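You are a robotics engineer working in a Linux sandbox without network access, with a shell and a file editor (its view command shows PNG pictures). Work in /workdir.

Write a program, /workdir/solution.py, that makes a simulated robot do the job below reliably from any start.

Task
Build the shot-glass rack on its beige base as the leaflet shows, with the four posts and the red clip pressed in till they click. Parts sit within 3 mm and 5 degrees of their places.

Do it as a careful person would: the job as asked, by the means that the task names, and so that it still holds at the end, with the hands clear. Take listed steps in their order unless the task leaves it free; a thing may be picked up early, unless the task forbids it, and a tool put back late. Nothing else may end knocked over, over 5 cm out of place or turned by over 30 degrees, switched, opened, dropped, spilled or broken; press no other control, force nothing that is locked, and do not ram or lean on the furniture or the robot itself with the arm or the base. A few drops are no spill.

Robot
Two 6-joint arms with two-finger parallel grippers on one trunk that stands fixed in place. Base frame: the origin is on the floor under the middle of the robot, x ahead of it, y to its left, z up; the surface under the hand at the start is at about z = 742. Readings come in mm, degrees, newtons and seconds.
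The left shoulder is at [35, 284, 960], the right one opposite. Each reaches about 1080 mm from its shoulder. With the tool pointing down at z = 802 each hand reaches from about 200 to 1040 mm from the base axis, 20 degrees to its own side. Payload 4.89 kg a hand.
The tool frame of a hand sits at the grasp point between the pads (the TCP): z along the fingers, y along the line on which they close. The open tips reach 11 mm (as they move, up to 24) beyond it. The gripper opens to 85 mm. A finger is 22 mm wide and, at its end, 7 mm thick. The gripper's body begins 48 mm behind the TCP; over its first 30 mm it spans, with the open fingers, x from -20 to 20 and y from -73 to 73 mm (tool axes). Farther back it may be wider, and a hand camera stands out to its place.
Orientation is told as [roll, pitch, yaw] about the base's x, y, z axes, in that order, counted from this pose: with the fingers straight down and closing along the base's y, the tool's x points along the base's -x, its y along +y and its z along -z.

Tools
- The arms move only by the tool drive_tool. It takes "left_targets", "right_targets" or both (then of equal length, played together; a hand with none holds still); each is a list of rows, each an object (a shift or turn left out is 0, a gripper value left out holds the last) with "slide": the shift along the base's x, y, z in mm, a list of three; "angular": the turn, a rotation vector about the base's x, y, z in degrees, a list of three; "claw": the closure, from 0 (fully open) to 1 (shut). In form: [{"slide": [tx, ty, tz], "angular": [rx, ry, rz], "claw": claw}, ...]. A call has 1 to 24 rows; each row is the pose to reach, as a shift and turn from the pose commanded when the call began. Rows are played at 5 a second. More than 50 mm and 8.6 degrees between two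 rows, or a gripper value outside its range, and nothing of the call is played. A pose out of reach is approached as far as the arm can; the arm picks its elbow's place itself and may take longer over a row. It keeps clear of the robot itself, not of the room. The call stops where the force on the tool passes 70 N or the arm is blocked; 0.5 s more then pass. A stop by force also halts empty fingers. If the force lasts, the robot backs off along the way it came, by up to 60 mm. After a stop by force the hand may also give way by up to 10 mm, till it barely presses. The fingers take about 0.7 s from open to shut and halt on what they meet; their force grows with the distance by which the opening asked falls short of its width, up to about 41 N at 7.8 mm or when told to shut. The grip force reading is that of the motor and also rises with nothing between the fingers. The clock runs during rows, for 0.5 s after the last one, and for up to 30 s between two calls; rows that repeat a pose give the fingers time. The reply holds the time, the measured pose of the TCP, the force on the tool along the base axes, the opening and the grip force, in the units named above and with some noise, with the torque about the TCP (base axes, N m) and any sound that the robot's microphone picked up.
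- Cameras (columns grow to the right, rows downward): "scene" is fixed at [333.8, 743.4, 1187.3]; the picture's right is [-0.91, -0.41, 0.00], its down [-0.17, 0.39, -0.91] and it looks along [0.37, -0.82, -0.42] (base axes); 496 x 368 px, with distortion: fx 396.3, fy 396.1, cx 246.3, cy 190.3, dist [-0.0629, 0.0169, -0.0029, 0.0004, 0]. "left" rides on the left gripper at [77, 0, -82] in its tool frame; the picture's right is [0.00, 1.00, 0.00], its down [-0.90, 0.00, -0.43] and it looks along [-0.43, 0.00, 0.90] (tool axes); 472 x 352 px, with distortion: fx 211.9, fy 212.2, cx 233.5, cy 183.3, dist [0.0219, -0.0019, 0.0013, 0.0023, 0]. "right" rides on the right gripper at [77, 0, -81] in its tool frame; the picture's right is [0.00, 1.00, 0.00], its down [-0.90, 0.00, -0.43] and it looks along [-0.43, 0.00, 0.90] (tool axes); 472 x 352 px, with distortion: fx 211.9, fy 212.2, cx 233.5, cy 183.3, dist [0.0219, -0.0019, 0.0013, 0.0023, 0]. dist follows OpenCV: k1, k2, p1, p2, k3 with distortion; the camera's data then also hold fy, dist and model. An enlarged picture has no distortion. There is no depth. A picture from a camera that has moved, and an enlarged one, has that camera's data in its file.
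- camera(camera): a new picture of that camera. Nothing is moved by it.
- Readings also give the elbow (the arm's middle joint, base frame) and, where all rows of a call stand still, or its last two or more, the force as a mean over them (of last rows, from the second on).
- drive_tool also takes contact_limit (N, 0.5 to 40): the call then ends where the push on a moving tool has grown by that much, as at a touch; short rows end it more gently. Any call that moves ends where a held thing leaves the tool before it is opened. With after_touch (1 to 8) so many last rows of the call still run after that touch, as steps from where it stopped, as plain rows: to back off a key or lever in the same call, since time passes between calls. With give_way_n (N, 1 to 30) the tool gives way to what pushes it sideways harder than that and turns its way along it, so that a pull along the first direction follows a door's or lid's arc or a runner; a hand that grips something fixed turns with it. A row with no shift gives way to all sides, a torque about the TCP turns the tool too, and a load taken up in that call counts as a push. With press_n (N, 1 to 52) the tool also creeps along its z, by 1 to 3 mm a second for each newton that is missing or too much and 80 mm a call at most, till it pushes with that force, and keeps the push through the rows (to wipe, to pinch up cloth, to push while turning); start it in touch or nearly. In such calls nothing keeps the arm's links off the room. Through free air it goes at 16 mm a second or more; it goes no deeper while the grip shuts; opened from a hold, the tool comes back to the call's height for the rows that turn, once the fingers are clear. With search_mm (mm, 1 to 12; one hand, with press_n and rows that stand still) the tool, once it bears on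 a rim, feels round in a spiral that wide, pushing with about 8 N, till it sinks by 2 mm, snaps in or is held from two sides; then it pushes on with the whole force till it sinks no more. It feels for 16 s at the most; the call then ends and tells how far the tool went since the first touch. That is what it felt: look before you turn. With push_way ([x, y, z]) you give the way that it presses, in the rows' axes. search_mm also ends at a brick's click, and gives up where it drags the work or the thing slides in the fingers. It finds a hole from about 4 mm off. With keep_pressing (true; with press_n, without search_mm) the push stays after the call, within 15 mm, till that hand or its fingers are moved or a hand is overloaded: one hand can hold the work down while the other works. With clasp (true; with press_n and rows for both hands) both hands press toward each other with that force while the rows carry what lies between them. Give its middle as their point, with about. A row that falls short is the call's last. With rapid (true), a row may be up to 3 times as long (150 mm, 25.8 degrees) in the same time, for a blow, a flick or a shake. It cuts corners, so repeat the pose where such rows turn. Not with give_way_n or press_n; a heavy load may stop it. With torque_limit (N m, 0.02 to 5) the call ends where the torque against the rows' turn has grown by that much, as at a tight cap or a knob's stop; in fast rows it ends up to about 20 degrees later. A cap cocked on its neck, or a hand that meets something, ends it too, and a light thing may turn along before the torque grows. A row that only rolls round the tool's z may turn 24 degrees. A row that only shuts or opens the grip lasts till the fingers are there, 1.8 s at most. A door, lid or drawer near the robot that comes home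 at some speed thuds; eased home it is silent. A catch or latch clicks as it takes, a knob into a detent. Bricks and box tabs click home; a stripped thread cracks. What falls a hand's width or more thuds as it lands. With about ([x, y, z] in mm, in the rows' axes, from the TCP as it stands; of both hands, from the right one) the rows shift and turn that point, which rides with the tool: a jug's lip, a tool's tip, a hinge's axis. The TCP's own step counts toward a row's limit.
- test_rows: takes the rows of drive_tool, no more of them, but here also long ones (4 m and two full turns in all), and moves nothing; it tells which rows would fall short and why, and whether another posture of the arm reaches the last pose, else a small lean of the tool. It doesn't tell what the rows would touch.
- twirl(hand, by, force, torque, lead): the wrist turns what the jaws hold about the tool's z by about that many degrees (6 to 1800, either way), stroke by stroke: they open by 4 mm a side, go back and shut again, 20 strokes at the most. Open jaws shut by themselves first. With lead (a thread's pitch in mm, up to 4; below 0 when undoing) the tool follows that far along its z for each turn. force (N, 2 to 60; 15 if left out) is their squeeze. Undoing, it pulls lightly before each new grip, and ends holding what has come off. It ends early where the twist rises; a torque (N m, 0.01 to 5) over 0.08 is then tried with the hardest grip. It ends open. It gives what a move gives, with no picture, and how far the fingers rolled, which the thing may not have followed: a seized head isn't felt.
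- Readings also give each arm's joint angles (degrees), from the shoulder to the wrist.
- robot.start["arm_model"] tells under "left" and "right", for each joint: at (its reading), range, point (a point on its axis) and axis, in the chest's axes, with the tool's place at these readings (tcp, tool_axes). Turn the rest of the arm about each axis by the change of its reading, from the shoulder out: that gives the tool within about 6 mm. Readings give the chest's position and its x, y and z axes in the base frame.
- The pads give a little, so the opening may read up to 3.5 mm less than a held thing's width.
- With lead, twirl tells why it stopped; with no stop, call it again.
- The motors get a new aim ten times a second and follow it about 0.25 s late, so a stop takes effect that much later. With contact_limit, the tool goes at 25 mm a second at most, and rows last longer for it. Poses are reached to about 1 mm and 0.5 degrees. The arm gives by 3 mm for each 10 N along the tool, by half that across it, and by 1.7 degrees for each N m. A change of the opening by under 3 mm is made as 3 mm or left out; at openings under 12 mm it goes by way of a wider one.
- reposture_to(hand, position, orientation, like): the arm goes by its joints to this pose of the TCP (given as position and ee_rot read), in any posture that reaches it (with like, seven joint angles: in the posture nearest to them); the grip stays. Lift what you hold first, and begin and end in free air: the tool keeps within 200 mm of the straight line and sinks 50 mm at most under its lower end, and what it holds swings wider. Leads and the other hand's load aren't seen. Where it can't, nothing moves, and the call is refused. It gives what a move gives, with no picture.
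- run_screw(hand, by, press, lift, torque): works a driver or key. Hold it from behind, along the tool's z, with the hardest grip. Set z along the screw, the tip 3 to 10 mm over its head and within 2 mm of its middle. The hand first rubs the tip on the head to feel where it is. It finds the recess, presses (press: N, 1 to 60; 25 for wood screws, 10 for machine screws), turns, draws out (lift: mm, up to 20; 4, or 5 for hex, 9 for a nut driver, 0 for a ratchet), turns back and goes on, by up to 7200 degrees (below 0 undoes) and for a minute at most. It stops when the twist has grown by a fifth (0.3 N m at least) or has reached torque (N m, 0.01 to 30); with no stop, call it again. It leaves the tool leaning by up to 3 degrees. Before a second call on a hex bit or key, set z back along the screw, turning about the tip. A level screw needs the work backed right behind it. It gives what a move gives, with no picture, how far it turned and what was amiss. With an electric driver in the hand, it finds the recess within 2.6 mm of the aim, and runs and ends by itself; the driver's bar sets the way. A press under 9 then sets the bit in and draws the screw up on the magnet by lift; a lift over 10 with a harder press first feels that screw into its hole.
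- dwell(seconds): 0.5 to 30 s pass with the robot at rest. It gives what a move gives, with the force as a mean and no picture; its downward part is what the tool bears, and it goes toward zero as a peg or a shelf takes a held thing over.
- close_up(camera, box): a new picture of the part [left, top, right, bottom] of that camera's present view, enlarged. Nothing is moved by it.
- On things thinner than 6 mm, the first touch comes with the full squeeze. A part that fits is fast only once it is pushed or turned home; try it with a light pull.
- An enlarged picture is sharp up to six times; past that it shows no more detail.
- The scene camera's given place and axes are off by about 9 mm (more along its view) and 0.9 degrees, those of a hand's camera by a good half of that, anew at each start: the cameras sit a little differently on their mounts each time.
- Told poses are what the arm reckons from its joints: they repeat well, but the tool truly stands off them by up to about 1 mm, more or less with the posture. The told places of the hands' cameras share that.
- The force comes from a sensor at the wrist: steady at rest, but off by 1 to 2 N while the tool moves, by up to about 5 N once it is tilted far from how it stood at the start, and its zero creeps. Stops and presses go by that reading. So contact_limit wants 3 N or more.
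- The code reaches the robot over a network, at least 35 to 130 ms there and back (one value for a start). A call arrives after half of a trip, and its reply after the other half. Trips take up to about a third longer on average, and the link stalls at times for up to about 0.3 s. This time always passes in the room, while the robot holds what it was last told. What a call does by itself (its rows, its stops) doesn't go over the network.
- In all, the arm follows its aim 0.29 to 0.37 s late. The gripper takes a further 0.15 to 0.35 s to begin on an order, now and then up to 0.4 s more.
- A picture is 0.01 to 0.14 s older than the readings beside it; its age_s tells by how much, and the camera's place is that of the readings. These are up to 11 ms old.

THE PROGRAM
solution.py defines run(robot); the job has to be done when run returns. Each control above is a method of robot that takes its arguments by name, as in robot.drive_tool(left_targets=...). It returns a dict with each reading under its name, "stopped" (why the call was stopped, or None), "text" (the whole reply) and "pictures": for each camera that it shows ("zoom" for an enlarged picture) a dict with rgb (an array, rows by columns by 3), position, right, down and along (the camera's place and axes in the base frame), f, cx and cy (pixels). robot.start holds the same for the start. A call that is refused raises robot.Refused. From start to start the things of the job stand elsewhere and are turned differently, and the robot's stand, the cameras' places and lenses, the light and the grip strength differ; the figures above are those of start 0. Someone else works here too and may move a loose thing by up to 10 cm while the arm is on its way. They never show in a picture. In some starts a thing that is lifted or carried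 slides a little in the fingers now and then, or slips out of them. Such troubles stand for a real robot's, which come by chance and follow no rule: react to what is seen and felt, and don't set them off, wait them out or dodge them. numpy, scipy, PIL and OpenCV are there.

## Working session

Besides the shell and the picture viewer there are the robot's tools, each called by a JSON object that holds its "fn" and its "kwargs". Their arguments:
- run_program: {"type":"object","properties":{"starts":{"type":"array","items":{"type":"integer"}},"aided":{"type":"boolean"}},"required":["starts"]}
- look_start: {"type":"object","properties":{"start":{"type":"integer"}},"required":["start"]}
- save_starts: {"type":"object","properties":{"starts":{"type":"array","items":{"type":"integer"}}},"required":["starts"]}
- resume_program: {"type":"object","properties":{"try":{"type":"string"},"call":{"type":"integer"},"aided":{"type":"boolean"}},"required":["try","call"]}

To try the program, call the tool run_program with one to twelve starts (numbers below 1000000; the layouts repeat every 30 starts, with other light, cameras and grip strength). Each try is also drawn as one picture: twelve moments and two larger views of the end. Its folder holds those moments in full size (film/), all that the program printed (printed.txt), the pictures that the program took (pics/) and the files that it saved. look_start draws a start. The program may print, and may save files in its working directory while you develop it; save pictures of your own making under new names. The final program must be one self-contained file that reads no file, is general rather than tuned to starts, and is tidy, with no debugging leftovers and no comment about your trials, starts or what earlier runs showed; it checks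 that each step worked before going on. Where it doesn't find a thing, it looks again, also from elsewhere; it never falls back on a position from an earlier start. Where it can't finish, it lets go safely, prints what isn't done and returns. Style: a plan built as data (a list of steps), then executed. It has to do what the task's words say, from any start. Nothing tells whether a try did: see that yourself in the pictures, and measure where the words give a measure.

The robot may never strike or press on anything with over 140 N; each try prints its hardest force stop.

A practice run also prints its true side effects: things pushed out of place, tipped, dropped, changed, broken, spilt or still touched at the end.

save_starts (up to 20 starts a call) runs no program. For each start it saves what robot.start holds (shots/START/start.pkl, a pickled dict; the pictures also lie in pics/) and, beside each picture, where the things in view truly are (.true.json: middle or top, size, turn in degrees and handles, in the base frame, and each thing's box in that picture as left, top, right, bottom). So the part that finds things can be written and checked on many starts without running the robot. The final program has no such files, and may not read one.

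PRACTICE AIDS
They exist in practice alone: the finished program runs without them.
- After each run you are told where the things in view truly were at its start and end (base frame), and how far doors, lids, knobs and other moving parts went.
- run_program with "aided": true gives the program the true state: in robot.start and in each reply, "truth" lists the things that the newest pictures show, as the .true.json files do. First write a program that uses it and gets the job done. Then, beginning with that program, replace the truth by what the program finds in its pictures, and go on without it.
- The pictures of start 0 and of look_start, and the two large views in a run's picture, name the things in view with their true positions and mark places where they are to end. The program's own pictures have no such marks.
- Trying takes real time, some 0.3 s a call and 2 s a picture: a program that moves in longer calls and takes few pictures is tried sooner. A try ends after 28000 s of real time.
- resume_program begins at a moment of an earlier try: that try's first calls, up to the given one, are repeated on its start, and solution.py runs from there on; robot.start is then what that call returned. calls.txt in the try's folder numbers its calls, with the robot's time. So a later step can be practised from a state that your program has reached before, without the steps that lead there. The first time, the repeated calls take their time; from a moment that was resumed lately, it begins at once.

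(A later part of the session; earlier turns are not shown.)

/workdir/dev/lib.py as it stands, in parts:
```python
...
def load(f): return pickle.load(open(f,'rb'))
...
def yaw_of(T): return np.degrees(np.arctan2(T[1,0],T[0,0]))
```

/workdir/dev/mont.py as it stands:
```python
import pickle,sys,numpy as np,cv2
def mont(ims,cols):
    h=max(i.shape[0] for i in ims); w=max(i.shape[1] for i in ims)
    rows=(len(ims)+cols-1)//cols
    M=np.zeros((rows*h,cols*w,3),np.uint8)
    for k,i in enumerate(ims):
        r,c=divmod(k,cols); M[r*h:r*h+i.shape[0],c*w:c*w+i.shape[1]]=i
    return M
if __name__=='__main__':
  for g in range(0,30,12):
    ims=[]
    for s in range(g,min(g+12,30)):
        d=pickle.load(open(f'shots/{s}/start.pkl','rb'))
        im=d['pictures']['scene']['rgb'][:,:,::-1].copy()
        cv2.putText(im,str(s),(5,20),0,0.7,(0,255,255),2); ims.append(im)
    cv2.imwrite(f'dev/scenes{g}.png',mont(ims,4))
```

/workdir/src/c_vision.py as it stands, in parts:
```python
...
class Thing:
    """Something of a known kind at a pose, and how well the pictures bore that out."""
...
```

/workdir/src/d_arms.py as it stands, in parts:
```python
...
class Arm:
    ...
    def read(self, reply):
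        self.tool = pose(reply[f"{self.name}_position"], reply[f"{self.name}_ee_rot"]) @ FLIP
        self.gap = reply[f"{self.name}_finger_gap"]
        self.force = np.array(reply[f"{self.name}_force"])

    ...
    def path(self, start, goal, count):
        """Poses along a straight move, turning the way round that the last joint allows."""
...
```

```bash
cd /workdir && cat src/f_builder.py src/g_plan.py dev/debug.py dev/lib.py dev/build.sh
```

```text
# ---------------------------------------------------------------- skills

TABLE_HEIGHT = 741.5
WORK_AREA = (400, -560), (980, 600)
STATIONS = [((540, 390), (540, -130)), ((790, 390), (790, -130)),
            ((790, 130), (790, -390)), ((540, 130), (540, -390))]


class Builder(Hands):
    """Keeps track of what is on the table, and moves the parts to their seats."""

    def __init__(self, robot):
        super().__init__(robot)
        self.base = None
        self.table = TABLE_HEIGHT
        self.loose = []
        self.seated = []

    @property
    def rack(self):
        return [self.base] + [part.moved(self.base.pose) for part in self.seated]

    @property
    def things(self):
        return self.rack + self.loose

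    # ------------------------------------------------------------ finding things

    def scan(self):
        """Pictures of the whole work area from above."""
        views = []
        for places in STATIONS:
            self.move({arm: tool_pose((x, y, self.table + 300)) for arm, (x, y) in zip(self.arms, places)})
            for arm, (x, y) in zip(self.arms, places):
                patch = np.add((x, y, self.table), [(-135, -150, 0), (-135, 150, 0), (160, 0, 0)])
                views += [self.view(arm), self.close_view(arm, patch)]
        return views

    def calibrate_on(self, base):
        views = []
        for arm in self.arms:
            for yaw, pitch in ((-90, 18), (0, -25), (70, 10)):
                T = tool_pose(base.middle, pitch, yaw * arm.side) @ pose((-17, 0, -200))
                other = self.other(arm)
                self.move({arm: arm.within_reach(T), other: other.home})
                views.append(self.view(arm))
        self.base = calibrate(self.arms, views, base)
        self.table = self.base.pose[2, 3]

    def survey(self):
        views = self.scan()
        guesses = TopView(views, self.table, *WORK_AREA).guesses("base", 0, 1)
        self.calibrate_on(Thing("base", guesses[0]))
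        top = TopView(views, self.table, *WORK_AREA)
        for kind in list(KINDS)[1:]:
            found = top.find(kind, self.things)
            if kind == "post":
                found += [top.confirm(Thing(kind, holder.pose @ hole)) for hole in HOLDER_HOLES
                          for holder in self.loose if holder.kind == "post holder"]
                found.sort(key=lambda t: -t.quality)
            self.loose += [t for t in found[:KINDS[kind].count] if t.quality > 0.35]

    def look_at(self, arm, thing, others):
        return fit(thing, self.close_view(arm, thing.corners(12)), others=others)

    def check_load(self, arm):
        """Measures how the load sits in the jaws."""
        view = self.close_view(arm, arm.held.corners(8))
        seen = fit(arm.load.moved(view.tool), view, IN_JAWS, axes=view.tool[:3, :3])
        if seen.quality > 0.4:
            arm.load = seen.moved(inv(view.tool))

    def check_base(self, arm):
        others = self.rack[1:] + ([arm.held] if arm.load else [])
        seen = fit(self.base, self.view(arm), others=others)
        if seen.quality < 0.4:
            raise Trouble("the base is not where it was")
        self.base = seen

    # ------------------------------------------------------------ moving about

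    def is_clear(self, arm, T):
        solids = [(gripper_shape(round(arm.gap)), T)]
        if arm.load:
            solids.append((arm.load.shape, T @ arm.load.pose))
        return all(shape.clearance(at, t.shape, t.pose) > 15 for shape, at in solids for t in self.things)

    def travel(self, arm, goal):
        """Goes up, across at the lowest height that clears everything, and down to the goal."""
        for height in self.table + np.array([200, 250, 320]):
            start, end = (arm.within_reach(raised(T, max(0, height - T[2, 3]))) for T in (arm.tool, goal))
            if all(self.is_clear(arm, T) for T in arm.path(start, end, 10)):
                break
        for T in (start, end, goal):
            if np.abs(difference(T, arm.tool)).max() > 2:
                self.move({arm: T})

    def make_way(self, arm):
        other = self.other(arm)
        self.travel(other, other.home)

    # ------------------------------------------------------------ handling parts

    def pick(self, thing, hold):
        arm, grasp = hold.arm, hold.grasp
        self.make_way(arm)
        self.travel(arm, backed(hold.part @ grasp.approach, LOOK_BACK))
        self.set_jaws(arm, grasp.opening)
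        others = [t for t in self.things if t is not thing]
        part = self.look_at(arm, Thing(thing.kind, hold.part), others)
        self.loose.remove(thing)
        if part.quality < 0.45:
            raise Trouble(f"the {thing.kind} is not where it was")
        goal = part.pose @ grasp.approach
        self.move({arm: backed(goal, 45)})
        if self.feel(arm, goal) > 3:
            raise Trouble(f"the fingers met something on their way to the {thing.kind}")
        self.grip(arm, thing.kind, grasp, goal)
        self.move({arm: raised(arm.tool, LOOK_BACK)})

    def grip(self, arm, kind, grasp, goal):
        miss = apply(inv(arm.tool), goal[:3, 3]) * (1, 0, 1)
        self.set_jaws(arm, 0)
        if not max(0.8, grasp.width - 4) < arm.gap < grasp.width + 2:
            raise Trouble(f"the jaws did not close on the {kind}")
        arm.load = Thing(kind, pose(miss) @ inv(grasp.pose))

    def hand_over(self, route):
        giver, taker = route.pick.arm, route.place.arm
        offered, taken = route.meeting
        self.travel(giver, offered)
        self.check_load(giver)
        goal = giver.held.pose @ route.pick.grasp.pose @ inv(offered) @ taken
        self.set_jaws(taker, route.place.grasp.opening)
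        self.move({taker: backed(goal, 110)})
        self.move({taker: backed(goal, 45)})
        if self.feel(taker, goal) > 3:
            raise Trouble("the hands met")
        self.grip(taker, route.thing.kind, route.place.grasp, goal)
        giver.load = None
        self.set_jaws(giver, route.pick.grasp.width + 16)
        self.move({giver: backed(giver.tool, 80)})
        self.make_way(taker)

    def place(self, hold, step):
        arm, seat = hold.arm, inv(self.base.pose) @ hold.part
        self.travel(arm, raised(hold.part @ inv(arm.load.pose), step.depth + 15))
        self.check_load(arm)
        self.check_base(arm)
        goal = self.base.pose @ seat @ inv(arm.load.pose)
        self.move({arm: raised(goal, step.depth + 4)})
        left = self.feel(arm, raised(goal, -2), 6)
        note('left', left - 2, difference(goal, arm.tool))
        reply = self.press(arm, step.push)
        note('pressed', difference(goal, arm.tool), reply['text'].split('\n')[-2:])
        arm.load = None
        self.set_jaws(arm, hold.grasp.opening)
        self.move({arm: raised(arm.tool, LOOK_BACK)})
        part = Thing(step.kind, self.base.pose @ step.seat)
        seen = fit(part, self.close_view(arm, part.corners(12)), np.array([2, 2, 5, .3, 2, 1]), self.rack, part.pose[:3, :3])
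        note('seated', seen.quality, difference(seen.pose, part.pose))
        self.seated.append(Thing(step.kind, step.seat))

    def fit_part(self, step):
        seat = Thing(step.kind, self.base.pose @ step.seat)
        routes = [plan_route(self.arms, t, seat, self.things, self.table) for t in self.loose if t.kind == step.kind]
        route = min(filter(None, routes), key=lambda r: r.cost)
        self.pick(route.thing, route.pick)
        if route.meeting:
            self.hand_over(route)
        self.place(route.place, step)


# ---------------------------------------------------------------- the plan

# The seat is in the base's frame; depth is how far the part slides into it.
Step = namedtuple("Step", "kind seat depth push")
PLAN = [
    *(Step("long divider", pose((0, y, 6)), 36, 10) for y in (0, 44, -44)),
    *(Step("short divider", pose((x, 0, 6), (0, 0, 90)), 50, 10) for x in (-22, 22, -66, 66)),
    Step("clip", pose((0, -102, 20)), 13, 48),
    *(Step("post", pose((x, y, 30)), 12, 48) for x, y in CORNERS),
    *(Step("long rail", pose((0, y, 82)), 19, 10) for y in (95, -95)),
    *(Step("short rail", pose((x, 0, 82), (0, 0, 90)), 19, 10) for x in (117, -117)),
]


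def run(robot):
    builder = Builder(robot)
    builder.survey()
    for step in PLAN:
        builder.fit_part(step)
    for arm in builder.arms:
        builder.travel(arm, arm.home)


# ================= DEBUG (dev only)
import pickle, sys, traceback, time, os
np.set_printoptions(precision=1, suppress=True, linewidth=200)
_log = open('log.txt', 'w'); _S = dict(t=0, n=0, pics=[], depth=0, truth={}, calls=0)
def _f(x): return '%.2f' % x if isinstance(x, (float, np.floating)) else str(x)
def note(*a): _log.write('%5.0f #%d ' % (_S['t'], _S['calls']) + ' '.join(map(_f, a)) + '\n'); _log.flush()
def _draw(view, things, others=(), sc=1.5):
    im = cv2.resize(np.clip(255*(view.image.clip(0)/255)**.8, 0, 255).astype(np.uint8)[:, :, ::-1], None, fx=sc, fy=sc, interpolation=cv2.INTER_CUBIC)
    for t in things:
        m = Edges(view, t, others, 2.5)
        if not m.count: continue
        for p, s in zip(view.project(m.points)[0], m.nearest(0)[1]):
            cv2.circle(im, tuple(np.round(((p+.5)*sc-.5)*16).astype(int)), 16, (0, int(255*s), int(255*(1-s))), -1, cv2.LINE_AA, 4)
    return im
_fit = fit
def fit(thing, view, freedom=ON_TABLE, others=(), axes=np.eye(3)):
    r = _fit(thing, view, freedom, others, axes)
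    names = [f.name for f in traceback.extract_stack()]
    if not {'confirm', 'calibrate', 'sight_base'} & set(names):
        _S['n'] += 1; os.makedirs('fits', exist_ok=True)
        d = np.r_[(r.middle - thing.middle) @ axes, difference(r.pose, thing.pose)[3:] @ axes]
        note('  fit%03d' % _S['n'], names[-2], thing.kind, 'q', r.quality, d)
        im = _draw(view, [r], others); cv2.putText(im, '%d %s %.2f' % (_S['n'], names[-2], r.quality), (3, 16), 0, .6, (0, 255, 255))
        cv2.imwrite('fits/%03d.jpg' % _S['n'], im)
        pickle.dump(dict(pic=view.pic, hand=view.arm.name, gap=view.gap0, err=view.arm.mount_error, kind=thing.kind, pose=thing.pose, out=r.pose, freedom=freedom, axes=axes,
                         others=[(t.kind, t.pose) for t in others], who=names[-2]), open('fits/%03d.pkl' % _S['n'], 'wb'))
    return r
_vi = View.__init__
def _view_init(self, picture, arm):
    _vi(self, picture, arm); self.pic = picture; self.gap0 = arm.gap
View.__init__ = _view_init
_pr = plan_route
def plan_route(arms, thing, seat, obstacles, table):
    r = _pr(arms, thing, seat, obstacles, table)
    if thing.kind in ('post', 'clip') or not r or r.cost > 3:
        sl = lambda h, T: np.degrees(np.arccos(np.clip(-(h.part @ T)[2, 2], -1, 1)))
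        note('  route', thing.kind, thing.middle, thing.quality, r and '%.1f %s%.0f open%d %s%.0f' % (r.cost, r.pick.arm.name, sl(r.pick, r.pick.grasp.approach), r.pick.grasp.opening, r.place.arm.name, sl(r.place, r.place.grasp.pose)))
    return r
class _Robot:
    def __init__(s, r): s.r = r; s.start = r.start; s.Refused = r.Refused
    def __getattr__(s, k):
        def call(**a):
            r = getattr(s.r, k)(**a); _S['calls'] += 1; _S['t'] = r.get('t', _S['t'])
            if k in ('camera', 'close_up') and 'scan' in [f.name for f in traceback.extract_stack()] or k == 'camera' and 'calibrate_on' in [f.name for f in traceback.extract_stack()]:
                tag = 'zoom' if k == 'close_up' else 'survey' if 'scan' in [f.name for f in traceback.extract_stack()] else 'cal'
                _S['pics'].append((tag, a['camera'], r['pictures']['zoom' if k == 'close_up' else a['camera']], None))
            for t in r.get('truth') or []: _S['truth'][t['name'], tuple(t['centre'])] = t
            if k == 'drive_tool':
                extra = [l for l in r['text'].split('\n') if not l.startswith(('t:', 'left_', 'right_', 'chest', 'left joints', 'right joints'))]
                opts = {n: v for n, v in a.items() if 'targets' not in n and n != 'push_way'}
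                h = 'left' if 'left_targets' in a else 'right'; rows = a[h + '_targets']
                if extra or opts or 'claw' in rows[0] and rows[0]['claw'] == 1:
                    note('   ', h[0].upper(), opts, 'claw' in rows[0] and rows[0]['claw'] or '', 'gap', r[h + '_finger_gap'], 'F', r[h + '_force'], 'z', r[h + '_position'][2], ' | '.join(extra).replace('the force on the tool changed by as much as was asked; the commanded pose now lies on the row\'s line, as far along as the tool got', 'touch'))
            return r
        return call
def _wrap(name):
    f = getattr(Builder, name)
    def g(self, *a, **k):
        note(name, *[getattr(x, 'kind', None) or getattr(x, 'name', None) or '' for x in a])
        try: r = f(self, *a, **k)
        except Trouble as e: note('TROUBLE in', name, e); raise
        if name == 'survey':
            note('base', self.base.pose[:3, 3], [(t.kind, round(float(t.quality), 2), *t.middle[:2].round().astype(int).tolist()) for t in self.loose])
            if not os.path.exists('survey.pkl'): pickle.dump(dict(out=_S['pics'], truth=list(_S['truth'].values()), start=_S['start'], known=[(t.kind, t.pose) for t in self.things]), open('survey.pkl', 'wb'))
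        return r
    setattr(Builder, name, g)
for _n in ('survey', 'pick', 'hand_over', 'place'): _wrap(_n)
_run = run
def run(robot):
    _S['start'] = dict(robot.start); t0 = time.time()
    try: _run(_Robot(robot))
    except Exception: note(traceback.format_exc()); print(traceback.format_exc()[-600:])
    note('end; real', time.time() - t0, 'cpu', time.process_time())
import os; os.environ['OMP_NUM_THREADS']=os.environ['OPENBLAS_NUM_THREADS']='1'
import sys,pickle,time,types,glob; sys.path.insert(0,'/workdir/dev')
for f in sorted(glob.glob('/workdir/src/[a-y]_*.py')): exec(compile(open(f).read(),f,'exec'))
from mont import mont
np.set_printoptions(precision=2,suppress=True,linewidth=160)
def load(f): return pickle.load(open(f,'rb'))
def fake_arm(start,hand,gap=85):
    a=types.SimpleNamespace(gap=gap,name=hand,mount_error=np.eye(4));p=start['pictures'][hand]
    tool=pose(start[hand+'_position'],start[hand+'_ee_rot'])@turn(0,180)
    a.mount=inv(tool)@told_pose(p);a.white=white_of(p);return a
def draw(view,things,sc=1.5,others=(),win=.8):
    im=cv2.resize(np.clip(255*(view.image.clip(0)/255)**.8,0,255).astype(np.uint8)[:,:,::-1],None,fx=sc,fy=sc,interpolation=cv2.INTER_CUBIC)
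    for t in things:
        m=Edges(view,t,others,2.5)
        if not m.count: continue
        for p,s in zip(view.project(m.points)[0],m.nearest(0)[1]):
            cv2.circle(im,tuple(np.round(((p+.5)*sc-.5)*16).astype(int)),14,(0,int(255*s),int(255*(1-s))),-1,cv2.LINE_AA,4)
    return im
def yaw_of(T): return np.degrees(np.arctan2(T[1,0],T[0,0]))
#!/bin/bash
# build.sh [extra files...]  -> solution.py
cd /workdir; cat src/[a-y]_*.py "$@" > solution.py
```

View /workdir/runs/009_start0/film.png

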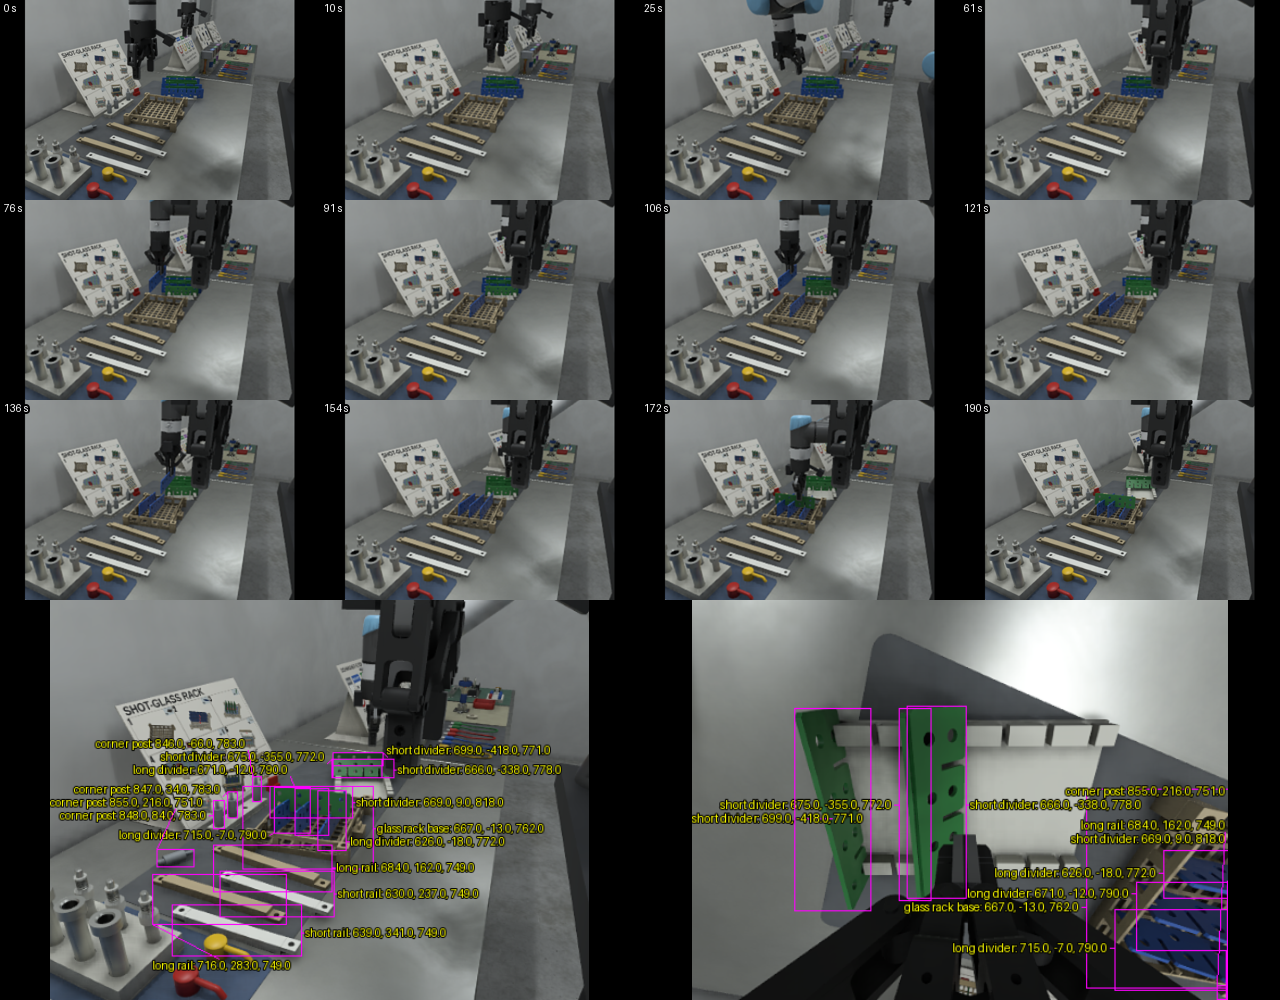

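```bash
cd /workdir && cat dev/m.py; ls runs/009_start0 runs/009_start0/film; python dev/m.py /tmp/a.png 3 0.8 0 runs/009_start0/fits/00[1-9].jpg
```

```text
import sys,cv2,numpy as np
sys.path.insert(0,'/workdir/dev')
from mont import mont
# usage: m.py out cols scale rot files...
out,cols,sc,rot=sys.argv[1],int(sys.argv[2]),float(sys.argv[3]),int(sys.argv[4])
ims=[]
for f in sys.argv[5:]:
    i=cv2.imread(f)
    if rot: i=cv2.rotate(i,cv2.ROTATE_180)
    i=cv2.resize(i,None,fx=sc,fy=sc,interpolation=cv2.INTER_CUBIC)
    cv2.putText(i,f.split('/')[-1][:-4],(4,14),0,0.5,(0,255,255),1)
    ims.append(i)
cv2.imwrite(out,mont(ims,cols))
runs/009_start0:
calls.txt
film
film.png
fits
log.txt
pics
printed.txt
solution.py
survey.pkl

runs/009_start0/film:
00_0s.png
01_10s.png
02_25s.png
03_61s.png
04_76s.png
05_91s.png
06_106s.png
07_121s.png
08_136s.png
09_154s.png
10_172s.png
11_190s.png
```

View /tmp/a.png

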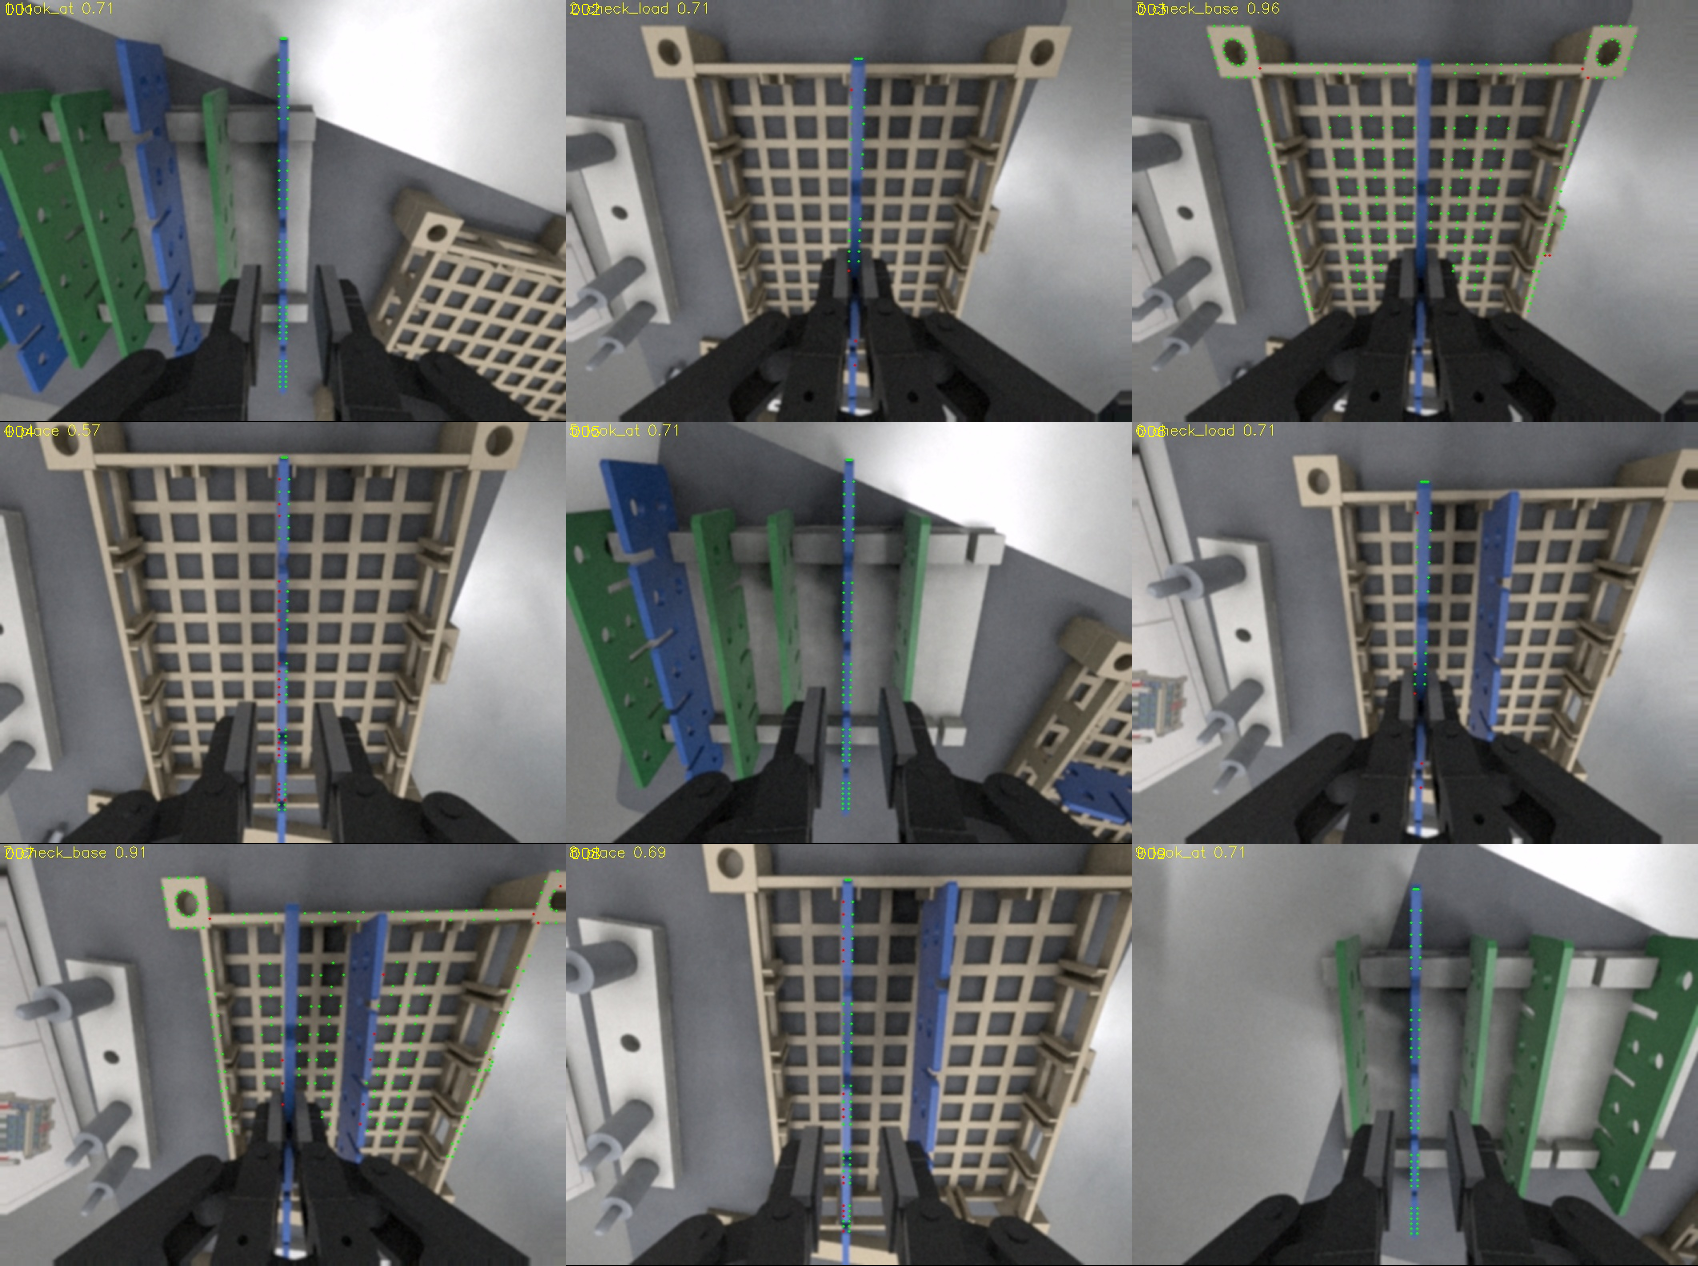

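```bash
cd /workdir && cat > dev/t10.py <<'E'
from lib import *
import json
tr=json.load(open('shots/0/pics/000_scene.true.json')) if os.path.exists('shots/0/pics/000_scene.true.json') else None
print(os.listdir('shots/0/pics'))
for t in (tr if isinstance(tr,list) else tr['things'] if 'things' in tr else tr): 
    if 'divider' in t['name'] or 'base' in t['name']: print(t)
for n in (1,2,3,5,6,7,9,10,11,13,14,17):
    d=load('runs/009_start0/fits/%03d.pkl'%n); t=Thing(d['kind'],d['out']); print(n,d['who'],d['kind'],t.middle,yaw_of(t.pose))
for s in range(0,30,3):
    p=load(f'shots/{s}/start.pkl')['pictures']['scene']; print(s,np.array(p['position']),np.array(p['along']),p['f'],p['rgb'].shape)
E
cd dev && python -c "
import os; os.chdir('/workdir'); import sys; sys.path.insert(0,'dev'); exec(open('dev/t10.py').read())"; cd ..; python dev/m.py /tmp/a.png 3 0.8 0 runs/009_start0/fits/01[2-7].jpg
```

```text
['000_scene.png', '000_left.json', '000_left.png', '000_scene.json', '000_scene.true.json', '000_right.true.json', '000_right.png', '000_left.true.json', '000_right.json']
{'name': 'glass rack base', 'centre': [663.0, -22.0, 762.0], 'size': [256.0, 218.0, 42.0], 'yaw': -83.0, 'tilt': 0, 'foot_top_z': [741.0, 783.0], 'box': [181, 170, 300, 245]}
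{'name': 'long divider', 'centre': [627.0, -228.0, 771.0], 'size': [215.0, 4.0, 50.0], 'yaw': 21.0, 'tilt': 0, 'foot_top_z': [746.0, 796.0], 'box': [250, 162, 329, 181]}
{'name': 'long divider', 'centre': [651.0, -291.0, 771.0], 'size': [215.0, 4.0, 50.0], 'yaw': 21.0, 'tilt': 0, 'foot_top_z': [746.0, 796.0], 'box': [251, 154, 326, 171]}
{'name': 'long divider', 'centre': [687.0, -386.0, 771.0], 'size': [215.0, 4.0, 50.0], 'yaw': 21.0, 'tilt': 0, 'foot_top_z': [746.0, 796.0], 'box': [252, 143, 321, 160]}
{'name': 'short divider', 'centre': [639.0, -259.0, 771.0], 'size': [171.0, 4.0, 50.0], 'yaw': 21.0, 'tilt': 0, 'foot_top_z': [746.0, 796.0], 'box': [258, 158, 320, 176]}
{'name': 'short divider', 'centre': [663.0, -323.0, 771.0], 'size': [171.0, 4.0, 50.0], 'yaw': 21.0, 'tilt': 0, 'foot_top_z': [746.0, 796.0], 'box': [259, 150, 317, 159]}
{'name': 'short divider', 'centre': [675.0, -355.0, 771.0], 'size': [171.0, 4.0, 50.0], 'yaw': 21.0, 'tilt': 0, 'foot_top_z': [746.0, 796.0], 'box': [259, 146, 315, 162]}
{'name': 'short divider', 'centre': [699.0, -418.0, 771.0], 'size': [171.0, 4.0, 50.0], 'yaw': 21.0, 'tilt': 0, 'foot_top_z': [746.0, 796.0], 'box': [260, 140, 314, 147]}
1 look_at long divider [ 627.   -226.12  770.92] -159.0959467145865
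2 check_load long divider [666.88 -20.46 824.15] -83.59574718219356
3 check_base base [663.04 -20.74 761.91] -83.2504830754048
5 look_at long divider [ 651.01 -289.63  770.92] -159.07480174543056
6 check_load long divider [710.91 -13.71 823.76] -83.9357104746192
7 check_base base [663.32 -17.54 761.91] -82.78414155642514
9 look_at long divider [ 689.46 -384.41  770.92] -159.11337361147568
10 check_load long divider [624.02 -24.08 824.58] -83.05734023333378
11 check_base base [664.48 -14.96 761.91] -82.22198579471255
13 look_at short divider [ 638.99 -257.74  770.92] -159.1497499198089
14 check_load short divider [660.97   6.73 838.44] -172.49595342803013
17 look_at short divider [ 663.27 -321.3   770.92] -158.99450126000957
0 [ 333.8  743.4 1187.3] [ 0.37 -0.82 -0.42] 396.3 (368, 496, 3)
3 [ 108.4  629.4 1273.1] [ 0.49 -0.71 -0.51] 399.2 (368, 496, 3)
6 [ 351.8  798.3 1211.1] [ 0.26 -0.86 -0.44] 415.9 (368, 496, 3)
9 [ 142.2 -795.9 1110.7] [ 0.48  0.82 -0.3 ] 452.3 (368, 496, 3)
12 [-135.1 -917.3 1240.9] [ 0.57  0.77 -0.3 ] 467.8 (368, 496, 3)
15 [ 239.5 -797.9 1064.4] [ 0.45  0.86 -0.24] 454.6 (368, 496, 3)
18 [ 325.6  711.1 1213.4] [ 0.32 -0.84 -0.43] 387.0 (368, 496, 3)
21 [  347.3 -1050.7  1286.2] [ 0.3   0.89 -0.35] 467.8 (368, 496, 3)
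24 [  97.5 -565.9 1228.6] [ 0.6   0.69 -0.41] 446.0 (368, 496, 3)
27 [  44.5  672.9 1107.8] [ 0.63 -0.72 -0.3 ] 387.2 (368, 496, 3)
```

View /tmp/a.png

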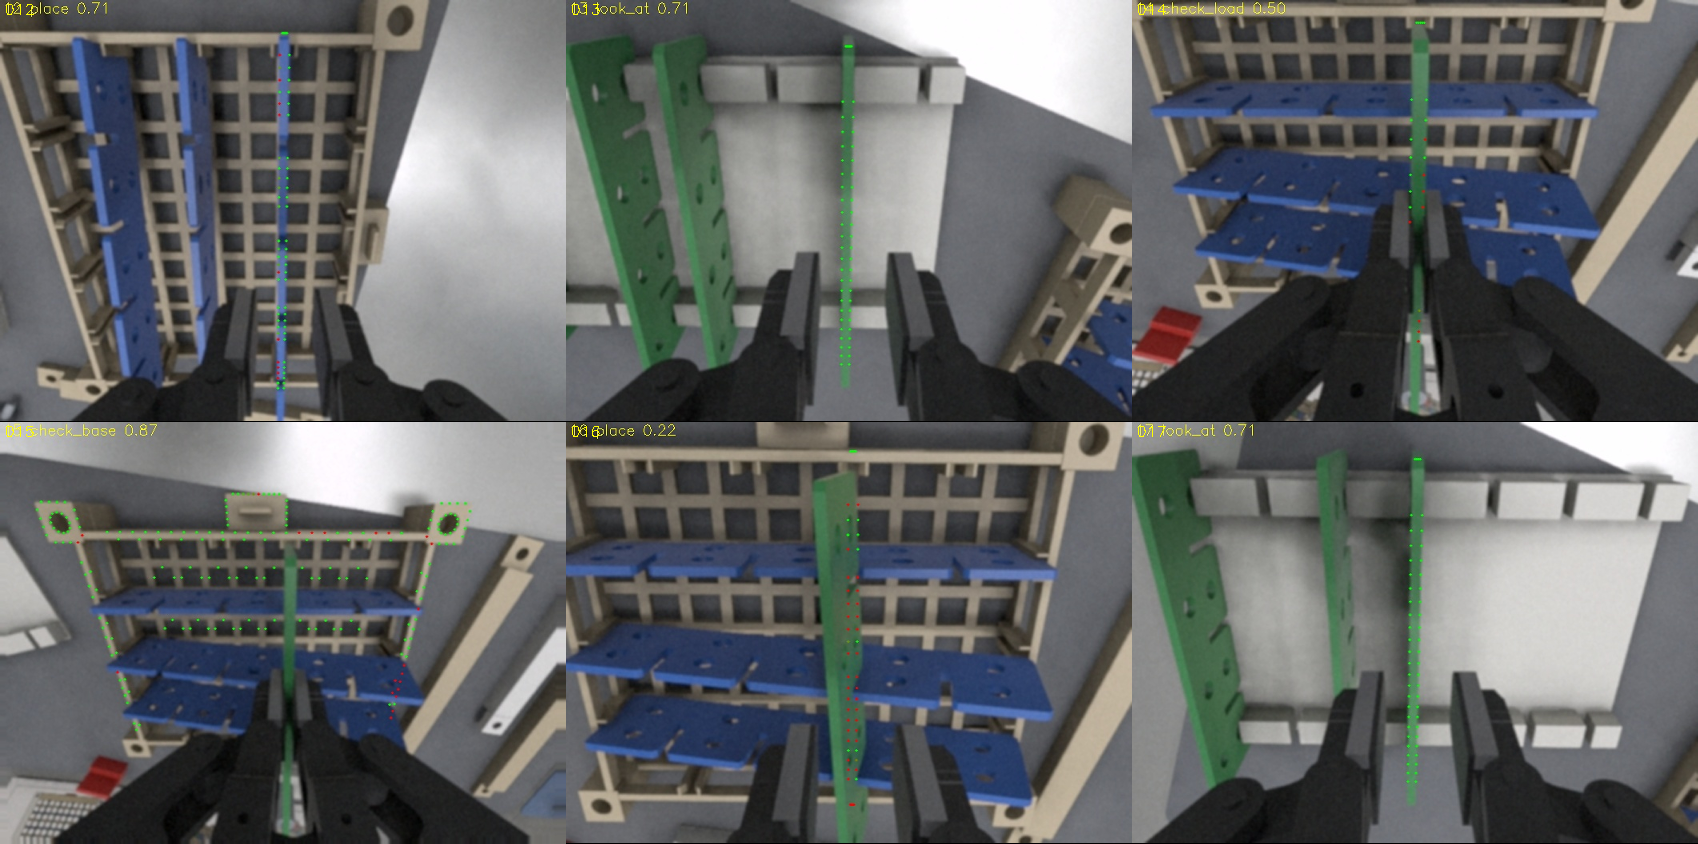

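```bash
cd /workdir && for d in runs/008_start*; do echo $d $(stat -c '%y' $d/survey.pkl | cut -c12-19) $(stat -c '%y' $d/film.png | cut -c12-19) $(tail -1 $d/calls.txt | cut -c1-60); done; python - <<'E'
import json,glob
for s in range(30):
    seen={}
    for f in glob.glob(f'shots/{s}/pics/*.true.json'):
        tr=json.load(open(f)); tr=tr if isinstance(tr,list) else tr['things']
        for t in tr: seen[t['name'],tuple(t['centre'])]=t
    b=[t for t in seen.values() if 'rack base' in t['name']]
    d=[t for t in seen.values() if 'long divider' in t['name']]
    print(s,[(t['centre'][:2],t['yaw']) for t in b],[(t['centre'][:2],t['yaw']) for t in d[1:2]])
E
head -30 runs/009_start0/calls.txt | cut -c1-150
```

```text
runs/008_start0 23:22:03 00:00:00 32 31.6 s camera
runs/008_start1 23:21:44 00:00:00 32 30.5 s camera
runs/008_start2 23:21:45 00:00:00 32 29.9 s camera
runs/008_start3 23:21:45 00:00:00 32 31.0 s camera
runs/008_start4 23:22:02 00:00:00 32 30.2 s camera
runs/008_start5 23:22:17 00:00:00 32 30.3 s camera
runs/008_start6 23:22:16 00:00:00 32 29.9 s camera
runs/008_start7 23:22:03 00:00:00 32 30.7 s camera
runs/008_start8 23:21:45 00:00:00 32 29.4 s camera
runs/008_start9 23:22:00 00:00:00 32 30.8 s camera
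0 [([663.0, -22.0], -83.0)] [([651.0, -291.0], 21.0)]
1 [([548.0, -14.0], -90.0)] [([600.0, -291.0], -14.0)]
2 [([554.0, 102.0], -8.0)] [([582.0, -127.0], 2.0)]
3 [([565.0, 3.0], -85.0)] [([540.0, -292.0], 35.0)]
4 [([593.0, 102.0], 17.0)] [([716.0, -200.0], 21.0)]
5 [([619.0, -98.0], 91.0)] [([673.0, -343.0], 10.0)]
6 [([580.0, 4.0], -94.0)] [([524.0, -254.0], -1.0)]
7 [([574.0, 13.0], -90.0)] [([556.0, -252.0], 10.0)]
8 [([573.0, 78.0], -87.0)] [([523.0, -176.0], 4.0)]
9 [([556.0, -10.0], -96.0)] [([513.0, -274.0], 10.0)]
10 [([642.0, 50.0], -88.0)] [([634.0, -213.0], 22.0)]
11 [([600.0, 83.0], 2.0)] [([577.0, -237.0], -11.0)]
12 [([551.0, 98.0], -96.0)] [([555.0, -176.0], 16.0)]
13 [([638.0, 48.0], -91.0)] [([622.0, -192.0], 3.0)]
14 [([551.0, 144.0], -102.0)] [([567.0, -139.0], -1.0)]
15 [([576.0, 38.0], 167.0)] [([615.0, -248.0], -16.0)]
16 [([572.0, 130.0], -97.0)] [([541.0, -154.0], 35.0)]
17 [([571.0, 157.0], 180.0)] [([518.0, -124.0], 6.0)]
18 [([596.0, -65.0], -93.0)] [([594.0, -329.0], -13.0)]
19 [([527.0, -28.0], 1.0)] [([520.0, -323.0], 3.0)]
20 [([636.0, 52.0], 88.0)] [([659.0, -231.0], 6.0)]
21 [([734.0, 106.0], -85.0)] [([641.0, -167.0], 25.0)]
22 [([636.0, -83.0], 174.0)] [([660.0, -323.0], 3.0)]
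23 [([512.0, -8.0], 169.0)] [([589.0, -287.0], -19.0)]
24 [([585.0, 159.0], -89.0)] [([654.0, -140.0], 11.0)]
25 [([589.0, 100.0], -90.0)] [([521.0, -142.0], -5.0)]
26 [([669.0, 45.0], -98.0)] [([629.0, -222.0], 23.0)]
27 [([620.0, 58.0], -87.0)] [([575.0, -199.0], -5.0)]
28 [([569.0, 67.0], -4.0)] [([669.0, -224.0], 12.0)]
29 [([725.0, 154.0], -92.0)] [([698.0, -101.0], 7.0)]
1 2.2 s drive_tool
2 2.3 s camera
3 2.5 s close_up
4 2.6 s camera
5 2.8 s close_up
6 5.0 s drive_tool
7 5.1 s camera
8 5.2 s close_up
9 5.4 s camera
10 5.5 s close_up
11 7.7 s drive_tool
12 7.8 s camera
13 8.0 s close_up
14 8.1 s camera
15 8.2 s close_up
16 10.4 s drive_tool
17 10.6 s camera
18 10.7 s close_up
19 10.8 s camera
20 11.0 s close_up
21 18.5 s drive_tool
22 18.6 s camera
23 22.2 s drive_tool
24 22.3 s camera
25 25.3 s drive_tool
26 25.4 s camera
27 30.0 s drive_tool
28 30.1 s camera
29 33.7 s drive_tool
30 33.9 s camera
```

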